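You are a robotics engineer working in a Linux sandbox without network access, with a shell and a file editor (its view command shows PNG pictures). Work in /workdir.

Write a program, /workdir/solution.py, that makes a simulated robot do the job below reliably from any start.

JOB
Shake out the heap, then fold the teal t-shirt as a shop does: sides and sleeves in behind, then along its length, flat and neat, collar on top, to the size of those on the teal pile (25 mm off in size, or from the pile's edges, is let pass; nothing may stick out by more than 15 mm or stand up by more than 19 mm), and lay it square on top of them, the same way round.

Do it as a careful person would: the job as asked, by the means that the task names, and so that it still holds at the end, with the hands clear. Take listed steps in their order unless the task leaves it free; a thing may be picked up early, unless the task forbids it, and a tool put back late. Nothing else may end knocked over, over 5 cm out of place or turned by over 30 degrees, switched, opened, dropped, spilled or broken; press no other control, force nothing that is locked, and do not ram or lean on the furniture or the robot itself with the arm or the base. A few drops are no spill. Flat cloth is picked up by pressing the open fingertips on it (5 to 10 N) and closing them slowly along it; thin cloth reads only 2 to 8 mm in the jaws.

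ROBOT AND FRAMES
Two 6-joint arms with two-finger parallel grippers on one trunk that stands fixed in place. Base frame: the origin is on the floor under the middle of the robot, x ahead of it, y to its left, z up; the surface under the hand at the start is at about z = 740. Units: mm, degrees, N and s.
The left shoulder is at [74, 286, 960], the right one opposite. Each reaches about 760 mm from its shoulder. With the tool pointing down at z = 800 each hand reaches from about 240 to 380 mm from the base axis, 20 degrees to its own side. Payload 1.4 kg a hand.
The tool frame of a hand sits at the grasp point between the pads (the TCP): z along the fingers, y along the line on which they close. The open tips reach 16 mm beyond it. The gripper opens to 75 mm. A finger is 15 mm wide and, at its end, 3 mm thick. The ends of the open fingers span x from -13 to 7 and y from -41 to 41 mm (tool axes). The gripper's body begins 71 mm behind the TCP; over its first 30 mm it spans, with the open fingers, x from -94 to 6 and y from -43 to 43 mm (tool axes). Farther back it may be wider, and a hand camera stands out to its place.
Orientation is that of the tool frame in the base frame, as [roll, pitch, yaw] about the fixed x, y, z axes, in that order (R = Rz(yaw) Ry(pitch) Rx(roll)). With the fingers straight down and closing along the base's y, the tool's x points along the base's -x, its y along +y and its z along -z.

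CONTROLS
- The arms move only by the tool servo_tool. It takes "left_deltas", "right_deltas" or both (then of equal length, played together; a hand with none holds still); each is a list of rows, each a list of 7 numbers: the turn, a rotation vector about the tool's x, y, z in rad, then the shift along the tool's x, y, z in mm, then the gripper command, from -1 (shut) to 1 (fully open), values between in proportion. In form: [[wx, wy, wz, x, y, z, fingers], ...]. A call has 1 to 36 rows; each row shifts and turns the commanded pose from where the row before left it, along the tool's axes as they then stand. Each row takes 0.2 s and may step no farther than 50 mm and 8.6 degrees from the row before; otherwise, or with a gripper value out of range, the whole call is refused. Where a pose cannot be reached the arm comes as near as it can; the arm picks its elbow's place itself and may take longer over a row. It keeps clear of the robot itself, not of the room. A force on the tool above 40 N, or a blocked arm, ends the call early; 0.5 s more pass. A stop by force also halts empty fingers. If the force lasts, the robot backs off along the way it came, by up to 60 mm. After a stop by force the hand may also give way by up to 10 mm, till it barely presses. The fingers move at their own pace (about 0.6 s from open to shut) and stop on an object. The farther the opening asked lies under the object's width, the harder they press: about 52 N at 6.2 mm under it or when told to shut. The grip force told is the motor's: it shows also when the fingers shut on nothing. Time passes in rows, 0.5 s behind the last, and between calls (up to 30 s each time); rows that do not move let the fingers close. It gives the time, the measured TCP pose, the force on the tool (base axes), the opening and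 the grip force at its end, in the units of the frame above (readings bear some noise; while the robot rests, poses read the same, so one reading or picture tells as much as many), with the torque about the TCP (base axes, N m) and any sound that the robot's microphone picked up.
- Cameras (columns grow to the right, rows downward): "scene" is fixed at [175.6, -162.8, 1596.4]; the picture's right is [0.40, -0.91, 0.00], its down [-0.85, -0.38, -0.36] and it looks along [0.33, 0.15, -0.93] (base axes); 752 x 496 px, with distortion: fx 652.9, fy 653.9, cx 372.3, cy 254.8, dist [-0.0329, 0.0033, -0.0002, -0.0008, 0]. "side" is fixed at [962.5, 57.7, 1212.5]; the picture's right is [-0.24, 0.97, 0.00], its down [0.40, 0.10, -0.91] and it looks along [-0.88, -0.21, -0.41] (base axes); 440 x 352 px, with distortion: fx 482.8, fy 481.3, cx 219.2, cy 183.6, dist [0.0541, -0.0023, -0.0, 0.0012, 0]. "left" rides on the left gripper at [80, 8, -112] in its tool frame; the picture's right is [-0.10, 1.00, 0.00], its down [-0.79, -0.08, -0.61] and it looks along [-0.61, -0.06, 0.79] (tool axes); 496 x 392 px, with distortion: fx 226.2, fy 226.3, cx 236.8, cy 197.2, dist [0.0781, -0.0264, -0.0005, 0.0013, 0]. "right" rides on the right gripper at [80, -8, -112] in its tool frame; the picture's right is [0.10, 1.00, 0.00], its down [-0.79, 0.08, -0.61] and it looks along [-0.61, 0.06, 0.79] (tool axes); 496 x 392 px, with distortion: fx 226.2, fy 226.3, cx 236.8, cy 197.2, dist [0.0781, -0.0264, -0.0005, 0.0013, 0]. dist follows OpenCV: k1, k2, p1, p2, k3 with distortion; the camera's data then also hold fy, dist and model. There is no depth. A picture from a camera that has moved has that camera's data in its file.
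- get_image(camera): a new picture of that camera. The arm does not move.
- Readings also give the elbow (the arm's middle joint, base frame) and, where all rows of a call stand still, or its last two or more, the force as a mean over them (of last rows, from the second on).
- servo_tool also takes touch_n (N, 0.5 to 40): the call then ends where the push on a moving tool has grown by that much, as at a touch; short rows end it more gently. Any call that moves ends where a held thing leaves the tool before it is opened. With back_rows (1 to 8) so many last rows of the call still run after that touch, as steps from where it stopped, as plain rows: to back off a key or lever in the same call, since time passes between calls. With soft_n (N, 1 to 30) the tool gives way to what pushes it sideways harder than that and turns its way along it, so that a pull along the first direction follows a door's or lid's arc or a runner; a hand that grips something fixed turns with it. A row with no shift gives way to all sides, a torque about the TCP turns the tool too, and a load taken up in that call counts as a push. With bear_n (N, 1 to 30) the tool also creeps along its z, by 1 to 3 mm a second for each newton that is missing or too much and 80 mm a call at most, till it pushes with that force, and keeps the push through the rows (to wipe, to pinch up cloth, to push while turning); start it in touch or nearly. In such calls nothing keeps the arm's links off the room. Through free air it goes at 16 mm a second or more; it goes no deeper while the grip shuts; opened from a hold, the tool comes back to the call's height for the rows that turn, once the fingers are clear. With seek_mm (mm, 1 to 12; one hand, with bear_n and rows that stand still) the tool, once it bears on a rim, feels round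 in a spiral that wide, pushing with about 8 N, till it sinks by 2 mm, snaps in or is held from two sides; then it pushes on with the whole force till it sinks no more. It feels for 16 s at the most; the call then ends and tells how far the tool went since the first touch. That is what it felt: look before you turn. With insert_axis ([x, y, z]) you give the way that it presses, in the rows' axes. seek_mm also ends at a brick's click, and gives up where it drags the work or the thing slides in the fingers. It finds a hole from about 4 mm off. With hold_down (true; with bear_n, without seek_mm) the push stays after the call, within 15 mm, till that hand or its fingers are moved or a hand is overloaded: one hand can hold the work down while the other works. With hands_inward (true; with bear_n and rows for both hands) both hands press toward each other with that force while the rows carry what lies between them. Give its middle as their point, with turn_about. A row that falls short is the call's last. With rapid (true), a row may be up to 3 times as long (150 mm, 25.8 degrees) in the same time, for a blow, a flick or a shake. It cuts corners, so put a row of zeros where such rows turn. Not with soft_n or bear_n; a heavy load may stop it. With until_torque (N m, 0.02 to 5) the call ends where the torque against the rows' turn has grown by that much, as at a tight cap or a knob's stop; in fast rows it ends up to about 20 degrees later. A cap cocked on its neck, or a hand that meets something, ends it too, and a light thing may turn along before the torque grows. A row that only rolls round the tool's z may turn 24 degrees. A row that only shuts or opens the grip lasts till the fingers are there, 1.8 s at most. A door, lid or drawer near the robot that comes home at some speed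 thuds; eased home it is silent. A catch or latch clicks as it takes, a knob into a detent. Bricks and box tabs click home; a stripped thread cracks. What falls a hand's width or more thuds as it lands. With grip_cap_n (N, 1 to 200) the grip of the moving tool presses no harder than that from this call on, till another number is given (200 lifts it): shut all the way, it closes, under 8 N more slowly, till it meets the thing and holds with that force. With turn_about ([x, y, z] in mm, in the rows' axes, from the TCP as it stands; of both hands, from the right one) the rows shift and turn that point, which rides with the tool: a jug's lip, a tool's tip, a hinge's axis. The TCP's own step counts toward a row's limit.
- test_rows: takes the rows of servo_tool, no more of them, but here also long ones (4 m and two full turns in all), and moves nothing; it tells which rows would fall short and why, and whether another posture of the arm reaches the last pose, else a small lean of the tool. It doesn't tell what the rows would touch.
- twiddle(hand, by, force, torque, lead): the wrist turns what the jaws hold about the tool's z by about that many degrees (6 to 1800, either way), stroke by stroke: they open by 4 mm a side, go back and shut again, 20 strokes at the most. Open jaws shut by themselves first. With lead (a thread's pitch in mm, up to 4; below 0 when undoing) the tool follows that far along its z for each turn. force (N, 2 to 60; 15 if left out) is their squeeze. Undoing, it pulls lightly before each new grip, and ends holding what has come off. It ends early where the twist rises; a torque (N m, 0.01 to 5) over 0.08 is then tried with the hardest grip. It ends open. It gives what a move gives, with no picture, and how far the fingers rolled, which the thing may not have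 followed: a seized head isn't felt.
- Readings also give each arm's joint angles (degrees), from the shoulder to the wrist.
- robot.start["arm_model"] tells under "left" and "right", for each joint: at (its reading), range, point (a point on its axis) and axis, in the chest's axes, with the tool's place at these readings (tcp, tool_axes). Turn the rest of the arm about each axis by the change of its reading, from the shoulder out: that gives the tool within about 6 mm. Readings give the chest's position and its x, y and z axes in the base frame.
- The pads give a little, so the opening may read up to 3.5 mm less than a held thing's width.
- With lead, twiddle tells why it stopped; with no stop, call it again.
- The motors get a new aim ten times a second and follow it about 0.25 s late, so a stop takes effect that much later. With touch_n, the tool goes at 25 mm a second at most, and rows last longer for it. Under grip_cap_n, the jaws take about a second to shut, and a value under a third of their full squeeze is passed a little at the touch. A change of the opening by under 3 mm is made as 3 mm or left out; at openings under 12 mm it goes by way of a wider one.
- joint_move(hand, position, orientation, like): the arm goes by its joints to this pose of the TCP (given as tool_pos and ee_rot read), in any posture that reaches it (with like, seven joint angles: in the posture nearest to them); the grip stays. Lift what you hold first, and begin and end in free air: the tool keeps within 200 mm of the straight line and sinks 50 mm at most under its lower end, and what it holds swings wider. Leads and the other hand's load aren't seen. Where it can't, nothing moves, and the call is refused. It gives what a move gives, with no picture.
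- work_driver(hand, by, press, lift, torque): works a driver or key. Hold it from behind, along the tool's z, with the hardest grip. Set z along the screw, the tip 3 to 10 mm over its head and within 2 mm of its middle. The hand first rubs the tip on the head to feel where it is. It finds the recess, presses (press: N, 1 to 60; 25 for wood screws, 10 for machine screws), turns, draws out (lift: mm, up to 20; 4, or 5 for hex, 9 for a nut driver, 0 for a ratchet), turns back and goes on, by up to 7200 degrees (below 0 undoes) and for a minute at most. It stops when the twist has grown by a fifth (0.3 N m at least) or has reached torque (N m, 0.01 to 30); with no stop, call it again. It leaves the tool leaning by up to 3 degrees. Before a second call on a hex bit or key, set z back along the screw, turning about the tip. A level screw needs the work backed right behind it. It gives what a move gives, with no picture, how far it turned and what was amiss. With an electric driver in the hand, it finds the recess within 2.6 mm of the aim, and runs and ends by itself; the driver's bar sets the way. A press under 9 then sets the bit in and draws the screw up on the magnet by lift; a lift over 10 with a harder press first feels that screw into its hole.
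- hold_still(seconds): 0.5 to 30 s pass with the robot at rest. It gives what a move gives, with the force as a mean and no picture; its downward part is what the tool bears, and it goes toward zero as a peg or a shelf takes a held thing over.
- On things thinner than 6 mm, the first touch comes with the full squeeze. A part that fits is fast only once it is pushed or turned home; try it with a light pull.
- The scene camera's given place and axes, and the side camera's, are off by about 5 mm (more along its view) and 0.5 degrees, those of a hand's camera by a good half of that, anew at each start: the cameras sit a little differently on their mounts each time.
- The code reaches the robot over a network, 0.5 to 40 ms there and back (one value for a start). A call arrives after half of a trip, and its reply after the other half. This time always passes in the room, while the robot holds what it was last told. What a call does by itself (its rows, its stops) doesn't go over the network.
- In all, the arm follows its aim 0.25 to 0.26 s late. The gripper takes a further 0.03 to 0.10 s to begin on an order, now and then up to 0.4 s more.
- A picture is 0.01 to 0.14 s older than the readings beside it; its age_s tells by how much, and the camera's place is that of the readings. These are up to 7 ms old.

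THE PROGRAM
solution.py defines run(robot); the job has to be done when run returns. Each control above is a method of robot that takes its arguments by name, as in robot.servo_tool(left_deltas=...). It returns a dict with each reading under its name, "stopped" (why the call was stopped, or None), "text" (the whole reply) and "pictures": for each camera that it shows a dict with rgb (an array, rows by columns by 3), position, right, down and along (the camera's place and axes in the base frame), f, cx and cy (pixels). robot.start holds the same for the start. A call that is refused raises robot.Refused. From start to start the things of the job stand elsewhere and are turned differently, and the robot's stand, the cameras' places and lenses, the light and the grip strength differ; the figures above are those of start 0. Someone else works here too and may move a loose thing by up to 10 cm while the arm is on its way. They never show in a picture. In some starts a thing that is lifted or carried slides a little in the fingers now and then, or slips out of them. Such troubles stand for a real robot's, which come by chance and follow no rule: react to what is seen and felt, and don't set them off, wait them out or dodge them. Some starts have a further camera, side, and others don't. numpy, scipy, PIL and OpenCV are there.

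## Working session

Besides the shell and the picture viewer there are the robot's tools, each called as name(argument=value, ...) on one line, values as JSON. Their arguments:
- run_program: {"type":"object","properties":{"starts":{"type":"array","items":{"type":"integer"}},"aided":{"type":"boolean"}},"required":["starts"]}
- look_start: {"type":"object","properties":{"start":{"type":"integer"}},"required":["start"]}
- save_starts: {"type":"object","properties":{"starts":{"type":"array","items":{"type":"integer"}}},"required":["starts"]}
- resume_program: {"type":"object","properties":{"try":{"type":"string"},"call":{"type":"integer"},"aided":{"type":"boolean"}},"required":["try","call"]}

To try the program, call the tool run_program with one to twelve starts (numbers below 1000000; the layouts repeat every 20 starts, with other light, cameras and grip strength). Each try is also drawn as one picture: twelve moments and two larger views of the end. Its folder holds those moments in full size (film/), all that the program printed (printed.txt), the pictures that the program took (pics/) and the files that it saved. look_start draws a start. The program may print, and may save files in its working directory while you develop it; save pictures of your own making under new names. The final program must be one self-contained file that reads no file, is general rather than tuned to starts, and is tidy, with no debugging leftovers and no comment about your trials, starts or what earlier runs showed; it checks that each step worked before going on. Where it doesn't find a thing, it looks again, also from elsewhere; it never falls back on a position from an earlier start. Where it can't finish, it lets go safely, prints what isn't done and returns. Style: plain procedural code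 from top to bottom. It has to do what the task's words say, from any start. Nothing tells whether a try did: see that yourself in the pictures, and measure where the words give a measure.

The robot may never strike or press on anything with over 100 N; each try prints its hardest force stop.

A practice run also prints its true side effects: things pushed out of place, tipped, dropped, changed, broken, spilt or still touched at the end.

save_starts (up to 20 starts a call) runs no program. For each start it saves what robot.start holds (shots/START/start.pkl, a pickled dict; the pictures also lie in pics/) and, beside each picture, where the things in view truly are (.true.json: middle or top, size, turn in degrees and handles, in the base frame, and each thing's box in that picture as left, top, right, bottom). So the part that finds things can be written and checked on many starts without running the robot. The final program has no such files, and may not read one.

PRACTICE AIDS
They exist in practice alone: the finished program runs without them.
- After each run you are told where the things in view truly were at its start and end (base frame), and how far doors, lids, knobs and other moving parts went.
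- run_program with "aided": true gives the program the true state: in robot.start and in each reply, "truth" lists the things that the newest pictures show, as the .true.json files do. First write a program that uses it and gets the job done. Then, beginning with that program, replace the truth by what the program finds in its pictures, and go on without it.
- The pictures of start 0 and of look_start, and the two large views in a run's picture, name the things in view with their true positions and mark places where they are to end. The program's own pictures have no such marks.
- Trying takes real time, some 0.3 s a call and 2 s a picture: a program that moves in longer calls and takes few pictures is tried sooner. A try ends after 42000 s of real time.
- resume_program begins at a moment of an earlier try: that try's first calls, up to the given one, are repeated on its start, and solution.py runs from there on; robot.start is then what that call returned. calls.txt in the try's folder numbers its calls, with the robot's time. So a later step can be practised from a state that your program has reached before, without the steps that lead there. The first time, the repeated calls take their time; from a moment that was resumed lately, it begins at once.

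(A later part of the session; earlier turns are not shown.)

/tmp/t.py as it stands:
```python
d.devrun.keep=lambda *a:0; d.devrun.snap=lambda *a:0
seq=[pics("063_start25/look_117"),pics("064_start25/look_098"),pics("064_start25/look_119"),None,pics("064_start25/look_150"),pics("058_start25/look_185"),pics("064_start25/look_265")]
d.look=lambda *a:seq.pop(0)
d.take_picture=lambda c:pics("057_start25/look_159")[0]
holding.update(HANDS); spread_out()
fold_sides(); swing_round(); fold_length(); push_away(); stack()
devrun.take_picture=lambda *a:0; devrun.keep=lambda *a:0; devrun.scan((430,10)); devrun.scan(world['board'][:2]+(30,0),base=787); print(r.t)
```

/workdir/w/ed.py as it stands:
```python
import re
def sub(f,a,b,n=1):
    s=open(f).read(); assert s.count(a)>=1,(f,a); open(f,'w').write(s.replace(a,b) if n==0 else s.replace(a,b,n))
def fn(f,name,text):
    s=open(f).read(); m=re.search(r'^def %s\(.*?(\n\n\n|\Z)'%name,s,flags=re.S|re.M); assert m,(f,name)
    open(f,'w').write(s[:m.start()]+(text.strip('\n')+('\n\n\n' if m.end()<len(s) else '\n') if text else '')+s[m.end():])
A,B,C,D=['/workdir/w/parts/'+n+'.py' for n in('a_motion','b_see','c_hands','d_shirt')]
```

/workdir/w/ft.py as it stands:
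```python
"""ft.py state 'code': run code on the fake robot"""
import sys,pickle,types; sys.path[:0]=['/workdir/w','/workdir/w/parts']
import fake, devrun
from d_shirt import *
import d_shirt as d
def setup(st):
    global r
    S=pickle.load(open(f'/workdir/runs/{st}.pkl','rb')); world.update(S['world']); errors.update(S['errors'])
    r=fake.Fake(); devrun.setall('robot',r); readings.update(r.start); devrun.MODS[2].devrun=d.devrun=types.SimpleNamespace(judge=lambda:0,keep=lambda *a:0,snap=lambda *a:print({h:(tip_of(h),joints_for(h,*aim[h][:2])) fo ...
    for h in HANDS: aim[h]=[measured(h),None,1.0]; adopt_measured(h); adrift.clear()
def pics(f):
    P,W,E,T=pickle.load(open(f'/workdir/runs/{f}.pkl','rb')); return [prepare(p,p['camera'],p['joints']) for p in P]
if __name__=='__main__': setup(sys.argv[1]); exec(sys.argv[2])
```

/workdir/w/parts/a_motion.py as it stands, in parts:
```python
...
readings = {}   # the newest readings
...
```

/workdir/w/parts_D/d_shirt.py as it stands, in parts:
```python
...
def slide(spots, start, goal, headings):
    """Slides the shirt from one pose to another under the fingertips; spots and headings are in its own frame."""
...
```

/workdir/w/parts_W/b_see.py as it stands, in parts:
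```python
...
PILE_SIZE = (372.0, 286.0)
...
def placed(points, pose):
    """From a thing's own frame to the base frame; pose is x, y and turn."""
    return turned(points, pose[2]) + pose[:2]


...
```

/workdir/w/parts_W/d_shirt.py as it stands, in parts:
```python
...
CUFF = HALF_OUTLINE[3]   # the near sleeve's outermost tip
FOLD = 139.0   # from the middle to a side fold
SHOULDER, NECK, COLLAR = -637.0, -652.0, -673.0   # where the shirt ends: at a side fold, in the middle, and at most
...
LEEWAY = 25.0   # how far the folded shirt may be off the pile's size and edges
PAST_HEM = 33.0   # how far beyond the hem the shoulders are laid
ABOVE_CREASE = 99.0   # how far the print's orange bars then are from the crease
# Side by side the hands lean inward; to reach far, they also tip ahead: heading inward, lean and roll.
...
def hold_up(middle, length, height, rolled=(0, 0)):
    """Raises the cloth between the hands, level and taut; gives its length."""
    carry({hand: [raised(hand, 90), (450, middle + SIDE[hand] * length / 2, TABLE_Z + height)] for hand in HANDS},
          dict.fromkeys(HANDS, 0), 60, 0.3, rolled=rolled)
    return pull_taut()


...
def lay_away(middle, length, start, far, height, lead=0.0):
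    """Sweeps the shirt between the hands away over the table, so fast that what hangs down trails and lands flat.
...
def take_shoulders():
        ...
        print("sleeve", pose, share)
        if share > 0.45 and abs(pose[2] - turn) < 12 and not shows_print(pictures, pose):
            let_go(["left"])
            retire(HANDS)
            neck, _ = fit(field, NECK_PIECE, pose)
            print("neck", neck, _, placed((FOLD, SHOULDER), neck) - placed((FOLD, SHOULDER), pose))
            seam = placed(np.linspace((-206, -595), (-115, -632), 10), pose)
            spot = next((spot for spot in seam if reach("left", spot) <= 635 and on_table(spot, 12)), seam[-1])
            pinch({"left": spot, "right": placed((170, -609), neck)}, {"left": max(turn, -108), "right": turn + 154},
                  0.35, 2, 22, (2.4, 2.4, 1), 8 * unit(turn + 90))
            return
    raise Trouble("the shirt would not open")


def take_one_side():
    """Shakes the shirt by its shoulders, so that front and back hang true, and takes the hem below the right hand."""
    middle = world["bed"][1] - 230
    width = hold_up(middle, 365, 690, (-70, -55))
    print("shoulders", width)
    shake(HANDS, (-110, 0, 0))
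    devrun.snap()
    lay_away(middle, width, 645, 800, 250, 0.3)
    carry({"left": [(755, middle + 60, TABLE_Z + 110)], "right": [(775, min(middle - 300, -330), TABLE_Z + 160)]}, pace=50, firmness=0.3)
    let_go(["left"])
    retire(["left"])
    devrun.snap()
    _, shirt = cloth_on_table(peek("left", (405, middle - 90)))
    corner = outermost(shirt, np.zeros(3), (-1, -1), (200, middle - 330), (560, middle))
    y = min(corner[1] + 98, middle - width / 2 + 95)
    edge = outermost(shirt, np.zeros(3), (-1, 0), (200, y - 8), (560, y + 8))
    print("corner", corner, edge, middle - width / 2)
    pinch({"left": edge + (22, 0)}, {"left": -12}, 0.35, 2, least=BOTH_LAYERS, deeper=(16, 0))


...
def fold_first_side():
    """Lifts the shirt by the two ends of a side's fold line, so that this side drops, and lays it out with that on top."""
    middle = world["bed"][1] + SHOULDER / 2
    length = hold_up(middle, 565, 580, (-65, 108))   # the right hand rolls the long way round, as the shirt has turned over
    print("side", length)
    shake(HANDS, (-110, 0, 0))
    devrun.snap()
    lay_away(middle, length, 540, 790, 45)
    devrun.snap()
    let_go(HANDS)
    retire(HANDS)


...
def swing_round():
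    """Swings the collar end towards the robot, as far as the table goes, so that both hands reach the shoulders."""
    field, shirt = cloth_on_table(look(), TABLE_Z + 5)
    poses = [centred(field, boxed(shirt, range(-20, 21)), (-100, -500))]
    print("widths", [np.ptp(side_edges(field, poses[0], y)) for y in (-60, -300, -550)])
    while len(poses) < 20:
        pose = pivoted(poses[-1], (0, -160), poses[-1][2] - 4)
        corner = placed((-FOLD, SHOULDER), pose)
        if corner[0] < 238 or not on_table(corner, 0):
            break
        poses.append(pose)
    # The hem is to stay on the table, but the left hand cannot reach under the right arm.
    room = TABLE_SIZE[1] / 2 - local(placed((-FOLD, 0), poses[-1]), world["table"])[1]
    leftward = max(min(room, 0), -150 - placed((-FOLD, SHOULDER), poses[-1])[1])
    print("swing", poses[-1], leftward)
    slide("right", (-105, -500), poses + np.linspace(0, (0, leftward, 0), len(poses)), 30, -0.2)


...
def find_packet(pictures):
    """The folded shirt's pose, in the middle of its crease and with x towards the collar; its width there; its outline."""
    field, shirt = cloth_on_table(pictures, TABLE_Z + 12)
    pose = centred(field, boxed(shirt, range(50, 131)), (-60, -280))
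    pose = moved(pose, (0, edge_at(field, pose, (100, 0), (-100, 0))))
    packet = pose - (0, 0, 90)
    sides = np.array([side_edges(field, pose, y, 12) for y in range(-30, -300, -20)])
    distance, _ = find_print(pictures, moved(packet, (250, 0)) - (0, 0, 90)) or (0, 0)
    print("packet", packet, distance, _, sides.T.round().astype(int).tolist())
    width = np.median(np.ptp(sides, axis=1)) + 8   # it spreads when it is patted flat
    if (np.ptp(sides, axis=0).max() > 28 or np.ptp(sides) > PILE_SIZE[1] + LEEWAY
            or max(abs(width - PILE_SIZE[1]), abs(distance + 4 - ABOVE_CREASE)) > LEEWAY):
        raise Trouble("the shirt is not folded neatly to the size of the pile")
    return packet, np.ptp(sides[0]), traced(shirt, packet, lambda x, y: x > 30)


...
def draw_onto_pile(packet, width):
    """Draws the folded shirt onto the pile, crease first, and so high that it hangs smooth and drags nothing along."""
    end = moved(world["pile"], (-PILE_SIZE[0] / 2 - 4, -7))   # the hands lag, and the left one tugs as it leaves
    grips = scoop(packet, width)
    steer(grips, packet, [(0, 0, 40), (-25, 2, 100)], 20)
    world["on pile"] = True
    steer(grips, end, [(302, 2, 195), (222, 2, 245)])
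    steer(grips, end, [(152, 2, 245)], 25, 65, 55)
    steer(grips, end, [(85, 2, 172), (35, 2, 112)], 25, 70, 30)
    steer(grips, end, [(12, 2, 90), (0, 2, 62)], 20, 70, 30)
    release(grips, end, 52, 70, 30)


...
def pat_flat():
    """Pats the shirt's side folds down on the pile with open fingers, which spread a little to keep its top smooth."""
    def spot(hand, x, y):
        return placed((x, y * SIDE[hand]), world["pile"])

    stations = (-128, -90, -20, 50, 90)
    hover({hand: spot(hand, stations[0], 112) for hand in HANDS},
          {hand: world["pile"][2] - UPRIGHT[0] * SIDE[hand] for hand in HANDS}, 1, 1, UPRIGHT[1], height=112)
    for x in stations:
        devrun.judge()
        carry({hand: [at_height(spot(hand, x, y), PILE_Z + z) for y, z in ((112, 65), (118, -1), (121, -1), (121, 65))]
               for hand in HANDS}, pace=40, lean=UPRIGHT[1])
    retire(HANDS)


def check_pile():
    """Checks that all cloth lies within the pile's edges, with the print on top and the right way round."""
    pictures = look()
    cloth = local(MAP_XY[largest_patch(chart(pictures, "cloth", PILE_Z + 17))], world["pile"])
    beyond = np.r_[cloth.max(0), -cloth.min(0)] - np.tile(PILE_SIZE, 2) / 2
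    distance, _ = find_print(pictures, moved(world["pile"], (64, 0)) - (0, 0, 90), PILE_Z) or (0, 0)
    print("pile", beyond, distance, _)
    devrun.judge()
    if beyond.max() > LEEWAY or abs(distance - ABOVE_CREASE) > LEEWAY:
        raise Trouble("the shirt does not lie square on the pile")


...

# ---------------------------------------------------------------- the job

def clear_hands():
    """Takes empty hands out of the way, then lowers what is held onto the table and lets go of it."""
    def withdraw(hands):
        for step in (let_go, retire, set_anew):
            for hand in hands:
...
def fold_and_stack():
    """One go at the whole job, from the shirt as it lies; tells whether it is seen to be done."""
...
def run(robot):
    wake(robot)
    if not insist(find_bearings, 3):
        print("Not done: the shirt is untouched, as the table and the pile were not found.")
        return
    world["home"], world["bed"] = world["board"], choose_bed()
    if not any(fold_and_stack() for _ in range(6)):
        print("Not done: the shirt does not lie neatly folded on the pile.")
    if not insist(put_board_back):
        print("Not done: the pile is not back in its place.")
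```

```bash
cd /workdir/w; cp -r parts parts_X0; cat > /tmp/e.py <<'E'
from ed import *
sub(D,'placed((170, -609), neck)','placed((158, -614), neck)')
sub(D,'corner[1] + 98','corner[1] + 110')
sub(D,'lay_away(middle, length, 540, 790, 45)','lay_away(middle, length, 540, 778, 45)')
sub(D,'FOLD = 139.0','FOLD = 133.0')
sub(D,'slide("right", (-105, -500)','slide("right", (-100, -500)')
sub(D,'hold_up(middle, 365, 690','hold_up(middle, 355, 690')
sub(D,'PAST_HEM = 33.0','PAST_HEM = 13.0')
sub(D,'ABOVE_CREASE = 99.0','ABOVE_CREASE = 89.0')
sub(D,'''    width = np.median(np.ptp(sides, axis=1)) + 8   # it spreads when it is patted flat
    if (np.ptp(sides, axis=0).max() > 28 or np.ptp(sides) > PILE_SIZE[1] + LEEWAY
''','''    width = np.median(np.ptp(sides, axis=1)) + 27   # it spreads when it is drawn up and patted flat
    bulges = np.abs(sides) - np.median(np.abs(sides), axis=0)
    if (bulges.max() > 20 or bulges.min() < -35 or np.ptp(sides) > PILE_SIZE[1] + LEEWAY
''')
sub(D,'(-PILE_SIZE[0] / 2 - 4, -7))','(-PILE_SIZE[0] / 2 - 4, -4))')
sub(D,'spot(hand, stations[0], 112)','spot(hand, stations[0], 102)')
sub(D,'((112, 65), (118, -1), (121, -1), (121, 65))','((102, 65), (108, -1), (111, -1), (111, 65))')
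E
PYTHONPATH=. python3 /tmp/e.py; diff parts_X0/d_shirt.py parts/d_shirt.py; cd ..; for s in 300 304 306 308 309 311 313; do echo == $s; grep -E '^(shoulders|corner|side|lay|inspect|fold|strip|widths|end|lane|overlap|packet|pile) ' runs/093_start$s/log.txt | cut -c1-260; done
```

```text
9c9
< FOLD = 139.0   # from the middle to a side fold
---
> FOLD = 133.0   # from the middle to a side fold
70,71c70,71
< PAST_HEM = 33.0   # how far beyond the hem the shoulders are laid
< ABOVE_CREASE = 99.0   # how far the print's orange bars then are from the crease
---
> PAST_HEM = 13.0   # how far beyond the hem the shoulders are laid
> ABOVE_CREASE = 89.0   # how far the print's orange bars then are from the crease
248c248
<             pinch({"left": spot, "right": placed((170, -609), neck)}, {"left": max(turn, -108), "right": turn + 154},
---
>             pinch({"left": spot, "right": placed((158, -614), neck)}, {"left": max(turn, -108), "right": turn + 154},
257c257
<     width = hold_up(middle, 365, 690, (-70, -55))
---
>     width = hold_up(middle, 355, 690, (-70, -55))
268c268
<     y = min(corner[1] + 98, middle - width / 2 + 95)
---
>     y = min(corner[1] + 110, middle - width / 2 + 95)
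283c283
<     lay_away(middle, length, 540, 790, 45)
---
>     lay_away(middle, length, 540, 778, 45)
374c374
<     slide("right", (-105, -500), poses + np.linspace(0, (0, leftward, 0), len(poses)), 30, -0.2)
---
>     slide("right", (-100, -500), poses + np.linspace(0, (0, leftward, 0), len(poses)), 30, -0.2)
483,484c483,485
<     width = np.median(np.ptp(sides, axis=1)) + 8   # it spreads when it is patted flat
<     if (np.ptp(sides, axis=0).max() > 28 or np.ptp(sides) > PILE_SIZE[1] + LEEWAY
---
>     width = np.median(np.ptp(sides, axis=1)) + 27   # it spreads when it is drawn up and patted flat
>     bulges = np.abs(sides) - np.median(np.abs(sides), axis=0)
>     if (bulges.max() > 20 or bulges.min() < -35 or np.ptp(sides) > PILE_SIZE[1] + LEEWAY
562c563
<     end = moved(world["pile"], (-PILE_SIZE[0] / 2 - 4, -7))   # the hands lag, and the left one tugs as it leaves
---
>     end = moved(world["pile"], (-PILE_SIZE[0] / 2 - 4, -4))   # the hands lag, and the left one tugs as it leaves
590c591
<     hover({hand: spot(hand, stations[0], 112) for hand in HANDS},
---
>     hover({hand: spot(hand, stations[0], 102) for hand in HANDS},
594c595
<         carry({hand: [at_height(spot(hand, x, y), PILE_Z + z) for y, z in ((112, 65), (118, -1), (121, -1), (121, 65))]
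---
>         carry({hand: [at_height(spot(hand, x, y), PILE_Z + z) for y, z in ((102, 65), (108, -1), (111, -1), (111, 65))]
== 300
lay 290 490 785.3907134056068
lay 725 75 785.3907134056068
shoulders 404.13971681185257
lay 290 645 404.13971681185257
lay 800 250 404.13971681185257
corner [ 435.7 -189.3] [ 406.9 -101.1] -197.06985840592628
side 600.1940666570675
lay 290 540 600.1940666570675
lay 790 45 600.1940666570675
inspect [702.1 240.   -4.4] 1.0 [716.6 222.6  -3.8] 0.7777777777777778
fold [(139.0, -100), (131.0, -500)] slack [13.2 24.2] [702.1 240.   -2.5]
strip [704.2 242.7  -3.6] [704.2 242.7  -5.1]
widths [259.5, 273.0, 275.5]
end [751.1 232.8 -38.1] 0.8117647058823529
lane 122.75 {'left': -638.5, 'right': -635.5} [747.6 235.4 -36.8] [766.3 220.3 -39.1]
overlap -40 78.0 -0.8380105503696667
overlap -8.5 96.0 -2.704383078062564
overlap -2.5 {'left': -4.174057005104968, 'right': 4.174057005104968}
overlap (99.0, -0.036163227016884)
packet [431.9   3.8   3.5] 97.5 -0.06358885017421571 [[-141, -142, -145, -145, -143, -141, -138, -137, -136, -135, -133, -127, -118, -130], [143, 144, 142, 143, 142, 140, 140, 139, 138, 138, 136, 134, 133, 121]]
packet [619.   18.2   4.2] 96.0 -0.11822380682278598 [[-141, -145, -143, -144, -148, -146, -142, -141, -139, -138, -135, -129, -119, -122], [141, 143, 142, 141, 140, 138, 137, 136, 134, 131, 130, 129, 125, 114]]
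packet [617.8  19.3   2.8] 96.0 -0.09225346406287958 [[-141, -143, -145, -143, -147, -145, -142, -140, -138, -135, -133, -128, -118, -115], [142, 144, 144, 141, 142, 141, 139, 139, 139, 136, 134, 133, 130, 117]]
lay 290 490 779.2210372635601
lay 725 75 779.2210372635601
shoulders 409.2822877955791
lay 290 645 409.2822877955791
lay 800 250 409.2822877955791
corner [ 412.  -190.5] [ 406.2 -105. ] -199.64114389778956
side 604.0996652780912
lay 290 540 604.0996652780912
lay 790 45 604.0996652780912
inspect [672.2 249.7   0.1] 0.9661016949152542 [682.5 236.1  -0.4] 0.8888888888888888
fold [(153.0, -100), (149.0, -500)] slack [ 2.4 15.9] [672.2 249.7   0.5]
strip [687.2 251.2  -0.1] [687.2 251.2  -3.1]
widths [255.5, 270.0, 276.5]
end [770.2 230.9 -39.9] 0.8588235294117647
lane 115.75 {'left': -647.0, 'right': -639.0} [767.7 232.9 -39.4] [762.2 237.2 -37.8]
overlap -40 75.0 -2.414213219901308
overlap -4.0 95.0 -3.4349780227566606
overlap 4.0 {'left': -6.4991547483997305, 'right': 6.4991547483997305}
overlap (100.0, -0.059192934122031575)
packet [425.3  17.3   4.1] 96.5 -0.0901061502309373 [[-134, -134, -134, -134, -135, -135, -135, -134, -134, -133, -133, -133, -131, -123], [132, 135, 135, 136, 134, 135, 135, 135, 134, 134, 132, 131, 129, 112]]
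packet [621.6  31.1   4.4] 96.0 -0.141317559354995 [[-138, -138, -139, -140, -139, -138, -137, -136, -135, -134, -134, -135, -134, -124], [135, 137, 139, 139, 138, 137, 137, 136, 135, 133, 132, 130, 126, 126]]
pile [4.6 3.2 0.2 4.9] 109.5 0.08374523944574995
== 304
lay 290 490 747.5862088568854
lay 725 75 747.5862088568854
shoulders 406.0288359963584
lay 290 645 406.0288359963584
lay 800 250 406.0288359963584
corner [ 394.5 -178. ] [ 398.9 -103.9] -198.0144179981792
side 592.4139691298491
lay 290 540 592.4139691298491
lay 790 45 592.4139691298491
inspect [691.7 239.9  -6. ] 1.0 [696.2 240.3  -3.9] 1.0
fold [(143.0, -100), (142.0, -500)] slack [-13.4  -8.4] [691.7 239.9  -3.5]
strip [696.  240.   -3.7] [696.  240.   -4.1]
widths [266.0, 266.0, 266.5]
end [786.7 220.7 -41.8] 0.8352941176470589
lane 114.5 {'left': -652.0, 'right': -636.0} [779.3 227.  -40.4] [769.2 235.2 -37.8]
overlap -40 90.0 1.2004277691506444
overlap -26.5 98.5 2.8009981280181
overlap -25.5 {'left': 4.398051619433242, 'right': -4.398051619433242}
overlap (99.0, 0.0162020905923348)
packet [377.7 -33.9   2.3] 98.0 -0.01224202626641632 [[-137, -139, -140, -141, -142, -141, -140, -138, -139, -138, -138, -137, -131, -133], [140, 139, 139, 139, 139, 139, 140, 139, 139, 140, 139, 137, 135, 133]]
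packet [618.6 -23.1   1.8] 90.0 -0.058013937282229436 [[-138, -139, -139, -138, -138, -140, -140, -139, -140, -141, -141, -138, -131, -132], [137, 138, 139, 140, 140, 141, 141, 137, 136, 136, 136, 135, 134, 132]]
pile [-3.5 -0.2 -1.5 12. ] 105.0 0.101085811522567
== 306
lay 290 490 781.8602753221838
lay 725 75 781.8602753221838
shoulders 419.45552751931837
lay 290 645 419.45552751931837
lay 800 250 419.45552751931837
corner [ 391.9 -162.5] [393.8 -63.8] -149.72776375965918
side 601.1260229212742
lay 290 540 601.1260229212742
lay 790 45 601.1260229212742
inspect [683.6 297.3  -3.1] 1.0 [675.3 289.   -0.7] 1.0
fold [(147.0, -100), (144.0, -500)] slack [-6.9 -3.7] [683.6 297.3  -1.4]
strip [692.4 298.1  -1.9] [692.4 298.1  -3.7]
widths [260.5, 261.0, 264.0]
end [763.8 303.  -38.1] 0.8117647058823529
lane 112.0 {'left': -649.0, 'right': -646.0} [778.  291.5 -39.8] [765.9 301.  -36.9]
overlap -40 82.0 -5.408576226763574
overlap -14.5 97.0 -4.140143536244441
overlap -10.5 {'left': -10.26604651162814, 'right': 10.26604651162814}
overlap (98.5, -0.060077519379846775)
packet [368.5  28.2  -0.7] 99.0 -0.01628717283850571 [[-146, -145, -134, -134, -135, -134, -135, -136, -136, -138, -138, -136, -137, -138], [137, 136, 134, 132, 132, 131, 130, 131, 133, 133, 136, 137, 138, 121]]
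packet [621.   27.2  -0.9] 93.0 -0.08960535588442606 [[-137, -136, -138, -142, -140, -135, -132, -132, -134, -134, -138, -138, -136, -137], [136, 139, 137, 134, 139, 139, 139, 141, 141, 141, 142, 143, 142, 129]]
pile [-5.   3.1  9.8 14.6] 112.0 0.09282067903735522
== 308
lay 290 490 783.4147851481144
lay 725 75 783.4147851481144
shoulders 410.2156765474231
lay 290 645 410.2156765474231
lay 800 250 410.2156765474231
corner [ 393.3 -154.2] [398.8 -56.2] -145.10783827371154
side 592.0845084002533
lay 290 540 592.0845084002533
lay 790 45 592.0845084002533
inspect [691.8 298.2  -1.3] 1.0 [713.1 286.6  -3.2] 0.9555555555555556
fold [(136.0, -100), (133.0, -500)] slack [9.1 4.7] [691.8 298.2  -1.3]
strip [689.6 299.3  -1.8] [689.6 299.3  -3.4]
widths [259.5, 265.5, 270.0]
end [759.  294.9 -38.4] 0.8117647058823529
lane 115.25 {'left': -632.5, 'right': -644.0} [742.5 307.1 -35.5] [756.5 296.1 -36.9]
overlap -40 81.0 3.677243475243001
overlap -13.0 97.0 2.675014371206165
overlap -9.0 {'left': 7.027633582502508, 'right': -7.027633582502508}
overlap (101.0, -0.018393234672304668)
packet [401.1  45.6   0.3] 97.0 0.058828295924155054 [[-141, -140, -142, -144, -145, -144, -143, -142, -141, -142, -141, -140, -138, -125], [142, 140, 140, 141, 145, 145, 142, 141, 141, 141, 141, 138, 136, 133]]
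packet [618.6  55.2  -1.4] 91.5 0.08484320557491355 [[-132, -134, -138, -138, -139, -142, -144, -142, -140, -140, -139, -139, -138, -127], [130, 135, 137, 137, 139, 140, 140, 139, 139, 140, 138, 138, 136, 134]]
pile [-0.5  1.4  3.3 18.5] 113.0 0.006968641114983364
== 309
lay 290 490 761.6530477505228
lay 725 75 761.6530477505228
shoulders 410.1007895259793
lay 290 645 410.1007895259793
lay 800 250 410.1007895259793
corner [ 400.8 -154.2] [402.1 -57.1] -150.05039476298964
side 601.396541777342
lay 290 540 601.396541777342
lay 790 45 601.396541777342
inspect [696.4 297.8  -0.2] 1.0 [705.7 292.4  -1.4] 0.9555555555555556
fold [(132.0, -100), (131.0, -500)] slack [ 4.9 10.8] [696.4 297.8  -0.6]
strip [689.6 298.2  -0.7] [689.6 298.2  -3.4]
widths [263.5, 264.0, 273.5]
end [731.1 277.  -33.6] 0.9294117647058824
lane 118.25 {'left': -642.0, 'right': -640.0} [737.8 272.5 -34.2] [737.6 272.5 -33.3]
overlap -40 87.0 7.576915336305878
overlap -22.0 99.0 5.775540856840993
overlap -22.0 {'left': 15.156620209059305, 'right': -15.156620209059305}
overlap (103.0, 0.015554213228631108)
packet [380.1   3.5   0.5] 100.0 0.07874564459930251 [[-140, -141, -142, -142, -142, -141, -139, -136, -135, -133, -132, -130, -130, -138], [142, 142, 140, 144, 145, 144, 143, 137, 137, 142, 137, 137, 136, 130]]
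packet [623.    6.9  -0.9] 92.0 0.13980836236933786 [[-141, -140, -139, -139, -140, -137, -137, -137, -135, -133, -130, -125, -124, -137], [133, 137, 145, 148, 148, 147, 144, 143, 138, 138, 136, 136, 133, 128]]
pile [ 6.1  5.3 -3.2 12.9] 109.0 0.05421322863183208
== 311
lay 290 490 781.8658929500915
lay 725 75 781.8658929500915
shoulders 406.0645579730879
lay 290 645 406.0645579730879
lay 800 250 406.0645579730879
corner [ 383.2 -144.3] [388.8 -48.8] -143.03227898654396
side 602.3249140502942
lay 290 540 602.3249140502942
lay 790 45 602.3249140502942
inspect [685.2 297.1  -4.1] 1.0 [699.9 285.1  -3.5] 0.9777777777777777
fold [(157.0, -100), (155.0, -500)] slack [-9.  2.] [685.2 297.1  -2.2]
strip [703.7 297.1  -2.5] [703.7 297.1  -5. ]
widths [267.0, 268.0, 273.5]
end [791.5 286.9 -42.1] 0.8352941176470589
lane 114.5 {'left': -649.5, 'right': -641.0} [794.8 283.9 -42.5] [777.5 298.5 -38.2]
overlap -40 84.0 2.827044720375325
overlap -17.5 101.5 1.9627012744929735
overlap -17.5 {'left': 5.264510869565168, 'right': -5.264510869565168}
overlap (103.5, 0.013702239789195995)
packet [366.4  19.9   1.2] 104.0 0.008168642951251363 [[-137, -139, -139, -139, -140, -141, -139, -138, -139, -139, -139, -138, -135, -135], [141, 140, 138, 137, 137, 136, 137, 137, 138, 139, 138, 137, 137, 134]]
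packet [624.5  30.6  -0.3] 99.5 -0.037002775208140916 [[-133, -135, -136, -137, -137, -137, -137, -139, -140, -142, -142, -141, -138, -134], [134, 135, 136, 137, 137, 137, 138, 141, 138, 138, 138, 137, 136, 133]]
pile [-1.9  9.2  2.3 14.6] 108.0 0.09385382059800636
== 313
lay 290 490 789.8749932112014
lay 725 75 789.8749932112014
shoulders 399.1803003991897
lay 290 645 399.1803003991897
lay 800 250 399.1803003991897
corner [ 418.2 -144.3] [411.2 -46.2] -139.59015019959486
side 609.4166157504308
lay 290 540 609.4166157504308
lay 790 45 609.4166157504308
inspect [706.5 306.8  -4.3] 1.0 [692.7 301.6  -2.7] 0.8444444444444444
fold [(126.0, -100), (149.0, -500)] slack [-14.1   1.9] [706.5 306.8  -3.9]
strip [687.4 300.   -0.6] [687.4 300.   -3.1]
widths [267.0, 266.0, 278.0]
end [763.6 308.2 -39.3] 0.7058823529411765
lane 112.25 {'left': -653.0, 'right': -634.0} [773.3 300.  -40.7] [762.4 308.8 -37.7]
overlap -40 88.5 12.205704913693653
overlap -24.25 96.0 9.054671286686874
overlap -18.25 {'left': 21.756613372092996, 'right': -21.756613372092996}
overlap (99.0, 0.06614315916641508)
packet [359.8  35.9   2.7] 99.0 0.05912614517265604 [[-141, -142, -143, -132, -132, -132, -136, -138, -138, -139, -139, -137, -135, -132], [144, 141, 141, 140, 144, 143, 143, 143, 145, 144, 143, 139, 137, 136]]
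packet [622.1  67.   -1.2] 98.0 0.0502114164904861 [[-139, -138, -140, -141, -144, -145, -145, -146, -147, -147, -146, -143, -136, -135], [137, 139, 140, 139, 141, 141, 143, 143, 143, 143, 142, 140, 136, 132]]
pile [ 6.4 15.3  1.4 16.1] 105.0 0.17811839323467132
```

```bash
cd /workdir/w; cat > /tmp/e.py <<'E'
from ed import *
sub(D,'''    y = -40
''','''    y = -50
''')
sub(D,'''    if beyond.max() > LEEWAY or abs(distance - ABOVE_CREASE) > LEEWAY:
''','''    if beyond.max() > LEEWAY or abs(distance - 6 - ABOVE_CREASE) > LEEWAY:   # the crease has spread a little
''')
sub(D,'''    if not any(fold_and_stack() for _ in range(6)):''','''    if not any(fold_and_stack() for _ in range(6) if readings["time_s"] < PATIENCE):''')
sub(D,'''# ---------------------------------------------------------------- the job

''','''# ---------------------------------------------------------------- the job

PATIENCE = 1300.0   # seconds after which the job is not begun again


''')
E
PYTHONPATH=. python3 /tmp/e.py; cat vl.py; cat ../runs/093_start304/pics/006_left.json; ls ../runs/093_start304/pics/*.png | xargs -n1 basename | tr '\n' ' '; head -40 ../runs/093_start304/calls.txt | cut -c1-200; cat ../runs/093_start304/printed.txt; ls ../runs/093_start304/film
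```

```text
import sys,pickle; sys.path.insert(0,'/workdir/w'); sys.path.insert(0,'/workdir/w/parts')
import numpy as np, cv2, glob, importlib, os
for f in sorted(glob.glob('/workdir/w/parts/?_*.py')): exec('from %s import *'%os.path.basename(f)[:-3])
np.set_printoptions(precision=1,suppress=True,linewidth=200,legacy='1.25')
def load(path):
    P,w,e,t=pickle.load(open(path,'rb')); world.update(w); errors.update(e)
    return [prepare(p,p['camera'],p['joints']) for p in P],t
def px(p,s=1): # map image: x up, y left
    c=(np.asarray(p,float)[...,:2]-MAP_ORIGIN)/CELL
    return np.stack([(MAP_XY.shape[1]-1-c[...,1])*s,(MAP_XY.shape[0]-1-c[...,0])*s],-1)
def img(field,s=1):
    f=np.asarray(field,np.float32)
    if f.ndim==2: f=np.dstack([f]*3)
    bad=np.isnan(f).any(2); a=(np.nan_to_num(f).clip(0,1)*255).astype(np.uint8); a[bad]=(90,0,90)
    a=np.ascontiguousarray(a[::-1,::-1]); return cv2.resize(a,None,fx=s,fy=s,interpolation=cv2.INTER_CUBIC) if s!=1 else a
def colour(P,z=743,s=1,gain=1.5): return img(chart(P,'colour',z).clip(0,9)**0.7*gain*0.7,s)
def line(a,pts,c=(255,0,0),s=1,closed=False): cv2.polylines(a,[(px(pts,s)*8+(s-1)*4).round().astype(np.int32)],closed,c,1,cv2.LINE_AA,3)
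def dot(a,p,c=(255,0,0),s=1,r=3): cv2.circle(a,tuple((px(p,s)+(s-1)/2).round().astype(int)),r,c,1)
def crop(a,x0,x1,y0,y1,s=1):
    (u0,v0),(u1,v1)=px([(x1,y1),(x0,y0)],s).astype(int); return a[max(v0,0):v1,max(u0,0):u1]
def truthdots(a,t,s=1):
    sh=t.get('teal t-shirt')
    if sh and 'own_corners' in sh:
        for p in sh['own_corners']: dot(a,p,(255,255,0),s)
def save(name,rows):
    if isinstance(rows,np.ndarray): rows=[[rows]]
    R=[np.hstack([np.pad(a,((0,max(b.shape[0] for b in r)-a.shape[0]),(0,4),(0,0))) for a in r]) for r in rows]
    W=max(r.shape[1] for r in R); A=np.vstack([np.pad(r,((0,4),(0,W-r.shape[1]),(0,0))) for r in R])
    cv2.imwrite('/workdir/w/'+name,A[...,::-1])
{"position": [461.9, 183.0, 1171.0], "right": [-0.9957, -0.0873, -0.0329], "down": [-0.0841, 0.9926, -0.0878], "along": [0.0403, -0.0847, -0.9956], "f": 226.2, "cx": 236.8, "cy": 197.2, "fy": 226.3, "dist": [0.0781, -0.0264, -0.0005, 0.0013, 0], "model": "radial", "age_s": 0.123}000_left.png 000_right.png 000_scene.png 000_side.png 004_scene.png 006_left.png 007_right.png 010_left.png 011_right.png 016_left.png 017_right.png 020_left.png 021_right.png 023_left.png 024_right.png 026_left.png 027_right.png 047_left.png 048_right.png 051_left.png 052_right.png 057_left.png 058_right.png 060_left.png 061_right.png 066_scene.png 080_left.png 082_left.png 105_right.png 108_right.png 133_left.png 135_left.png 155_left.png 156_right.png 159_left.png 160_right.png 171_side.png 172_scene.png 179_left.png 180_right.png 182_left.png 183_right.png 197_left.png 198_right.png 201_left.png 202_right.png 219_side.png 220_scene.png 222_side.png 223_scene.png 225_side.png 226_scene.png 228_side.png 229_scene.png 231_scene.png 233_side.png 234_scene.png 235_scene.png 237_side.png 238_scene.png 239_scene.png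 241_side.png 242_scene.png 244_side.png 245_scene.png 246_scene.png 251_left.png 252_right.png 254_left.png 255_right.png 264_side.png 265_scene.png 267_side.png 268_scene.png 271_side.png 272_scene.png 274_side.png 275_scene.png 278_side.png 279_scene.png 282_side.png 283_scene.png 286_side.png 287_scene.png 289_side.png 290_scene.png 292_side.png 293_scene.png 296_left.png 297_right.png 299_left.png 300_right.png 322_left.png 323_right.png 326_left.png 327_right.png 347_left.png 348_right.png 350_left.png 351_right.png 369_left.png 370_right.png 372_left.png 373_right.png 376_left.png 377_right.png 379_left.png 380_right.png 387_side.png 388_scene.png 390_side.png 391_scene.png 394_side.png 395_scene.png 397_side.png 398_scene.png 400_side.png 401_scene.png 403_side.png 404_scene.png 406_side.png 407_scene.png 410_side.png 411_scene.png 414_side.png 415_scene.png 418_side.png 419_scene.png 421_side.png 422_scene.png 424_side.png 425_scene.png 438_left.png 439_right.png 441_left.png 442_right.png 445_side.png 446_scene.png 448_left.png 449_right.png 451_left.png 452_right.png 475_left.png 476_right.png 478_left.png 479_right.png 500_left.png 501_right.png 503_left.png 504_right.png 521_left.png 522_right.png 524_left.png 525_right.png 1 1.4 s servo_tool
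2 2.1 s joint_move
3 2.8 s joint_move
4 2.8 s get_image
5 5.2 s servo_tool
6 5.2 s get_image
7 5.2 s get_image
8 8.8 s servo_tool
9 8.8 s get_image
10 8.8 s get_image
11 11.0 s servo_tool
12 11.7 s joint_move
13 12.4 s joint_move
14 13.5 s servo_tool
15 13.5 s get_image
16 13.6 s get_image
17 15.1 s servo_tool
18 15.1 s get_image
19 15.2 s get_image
20 16.7 s servo_tool
21 16.7 s get_image
22 16.8 s get_image
23 18.9 s servo_tool
24 18.9 s get_image
25 19.0 s get_image
26 20.3 s servo_tool
27 33.3 s servo_tool
28 34.2 s servo_tool
29 35.2 s servo_tool
30 35.9 s servo_tool
31 36.6 s servo_tool
32 37.4 s servo_tool
33 38.4 s servo_tool
34 39.6 s servo_tool
35 40.5 s servo_tool
36 41.5 s servo_tool
37 42.8 s servo_tool
38 44.1 s servo_tool
39 44.8 s joint_move
40 47.1 s servo_tool
00_0s.png
01_69s.png
02_118s.png
03_230s.png
04_270s.png
05_302s.png
06_325s.png
07_412s.png
08_425s.png
09_457s.png
10_481s.png
11_541s.png
```

```bash
cd /workdir; for t in 9 10 12 13; do echo "=== t$t"; python3 w/ft.py 077_start130/st/116 "$(cat /tmp/t$t.py)" 2>&1 | grep -vE '^(skim|     carry|    \()' | cut -c1-200 | tail -45; done
```

```text
=== t9
packet [620.6 -54.7  -1.3] 93.5 -0.014261405072522371 [[-145, -149, -151, -153, -155, -152, -151, -152, -154, -155, -152, -149, -136, -132], [138, 149, 151, 152, 153, 152, 152, 146, 144, 143, 142, 140
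Traceback (most recent call last):
  File "/workdir/w/ft.py", line 13, in <module>
    if __name__=='__main__': setup(sys.argv[1]); exec(sys.argv[2])
                                                 ~~~~^^^^^^^^^^^^^
  File "<string>", line 6, in <module>
  File "/workdir/w/parts/d_shirt.py", line 578, in stack
    packet, width, outline = find_packet(pictures)
                             ~~~~~~~~~~~^^^^^^^^^^
  File "/workdir/w/parts/d_shirt.py", line 487, in find_packet
    raise Trouble("the shirt is not folded neatly to the size of the pile")
a_motion.Trouble: the shirt is not folded neatly to the size of the pile
=== t10
092_start176/look_138
inspect [636.1 298.4  -0.1] 1.0 [625.8 291.    1.9] 1.0
print 0.0
TROUBLE an edge of the shirt is not where it should be
092_start261/look_145
inspect [683.9 305.   -1.8] 0.9090909090909091 [692.8 285.7  -1.1] 0.8
print 0.0
fold [(151.0, -100), (146.0, -500)] slack [-12.1   3.5] [683.9 305.   -0.3]
strip [703.1 306.5  -1. ] [703.1 306.5  -4.9]
092_start267/look_160
inspect [643.7 262.8   1.2] 1.0 [647.4 252.4   1.7] 0.9777777777777777
print 0.0
fold [(178.0, -100), (149.0, -500)] slack [-15.6  -6.6] [643.7 262.8   2. ]
strip [695.9 274.   -2.1] [695.9 274.   -4.1]
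092_start274/look_146
inspect [687.6 314.1  -1.5] 1.0 [694.4 310.1  -1.4] 0.9777777777777777
print 0.0
fold [(149.0, -100), (155.0, -500)] slack [-4.9  6.5] [687.6 314.1  -0.8]
strip [702.1 311.9   0.1] [702.1 311.9  -4.8]
092_start278/look_232
inspect [653.  304.3  -2.1] 1.0 [641.9 292.1   0.4] 0.9777777777777777
print 0.0
fold [(170.0, -100), (161.0, -500)] slack [-17.9   4.6] [653.  304.3  -0.6]
strip [692.3 306.8  -1.9] [692.3 306.8  -3.7]
092_start282/look_136
inspect [689.3 299.6  -2.4] 1.0 [690.2 294.5  -1.8] 1.0
print 0.0
fold [(146.0, -100), (139.0, -500)] slack [-1.1 13.1] [689.3 299.6  -1.7]
strip [704.2 301.5  -2.7] [704.2 301.5  -5.1]
=== t12
sleeve [970.6 267.7 -48.3] 1.0
print 0.0
neck [964.6 272.7 -47.7] 0.9782608695652174 [-0.7  1.1]
shoulders 405.6002562762284
lay 290 645 405.6002562762284
lay 800 250 405.6002562762284
corner [ 386.2 -149.6] [383.8 -47.5] -142.8001281381142
side 614.1866864039441
lay 290 540 614.1866864039441
lay 778 45 614.1866864039441
== 278 185
diagonal 767.6273419757298
lay 290 490 767.6273419757298
lay 725 75 767.6273419757298
sleeve [892.5 266.  -47.9] 0.9801980198019802
print 0.0
neck [902.1 252.2 -48.8] 0.9565217391304348 [ 1.9 -8.2]
shoulders 408.71899217274654
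lay 290 645 408.71899217274654
lay 800 250 408.71899217274654
corner [ 385.7 -124.3] [381.9 -50. ] -144.35949608637327
side 611.4324404154287
lay 290 540 611.4324404154287
lay 778 45 611.4324404154287
== 278 681
diagonal 767.6273419757298
lay 290 490 767.6273419757298
lay 725 75 767.6273419757298
sleeve [ 953.3 -168.5 -127.7] 0.9504950495049505
print 0.10658307210031348
  swapped
== 282 90
diagonal 757.292083666139
lay 290 490 757.292083666139
lay 725 75 757.292083666139
sleeve [923.1 175.9 -47.3] 0.9207920792079208
print 0.0
neck [915.5 184.2 -46.3] 0.9782608695652174 [1.8 1.8]
shoulders 403.551470942527
lay 290 645 403.551470942527
lay 800 250 403.551470942527
corner [ 372.8 -121.2] [373.9 -46.8] -141.7757354712635
side 597.8926376581161
lay 290 540 597.8926376581161
lay 778 45 597.8926376581161
=== t13
vain 0
('right', array([ 483.6, -780.4]), array([ 430. , -688.5]), 1.4445066427147517, 0) (-3.555493357285229, 48.00000000000001) [-56.8  80.1  30.2  34.7  38.1 -41.6]
T the right hand cannot reach [ 484. -780.  748.]
('right', array([-56.8,  84. ,  21.3,  39.7,  38.1, -41.7]))
vain 1
('right', array([ 463.6, -780.9]), array([ 410., -689.]), 1.4445066427147517, 0) (-3.5554933572852576, 48.00000000000001) [-58.5  74.8  40.7  30.5  39.  -43.5]
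vain 2
('right', array([ 443.6, -781.4]), array([ 390. , -689.5]), 1.4445066427147517, 0) (1.4445066427147708, 48.00000000000001) [-60.8  76.4  36.8  38.1  42.7 -51.6]
vain 3
('right', array([ 423.6, -781.9]), array([ 370. , -690.1]), 1.4445066427147517, 0) (1.4445066427147708, 48.00000000000001) [-62.6  72.8  43.8  36.1  43.5 -53.8]
vain 4
('right', array([ 403.6, -782.4]), array([ 350. , -690.6]), 1.4445066427147517, 0) (1.4445066427147708, 48.00000000000001) [-64.5  70.2  49.   35.1  44.3 -56.1]
```

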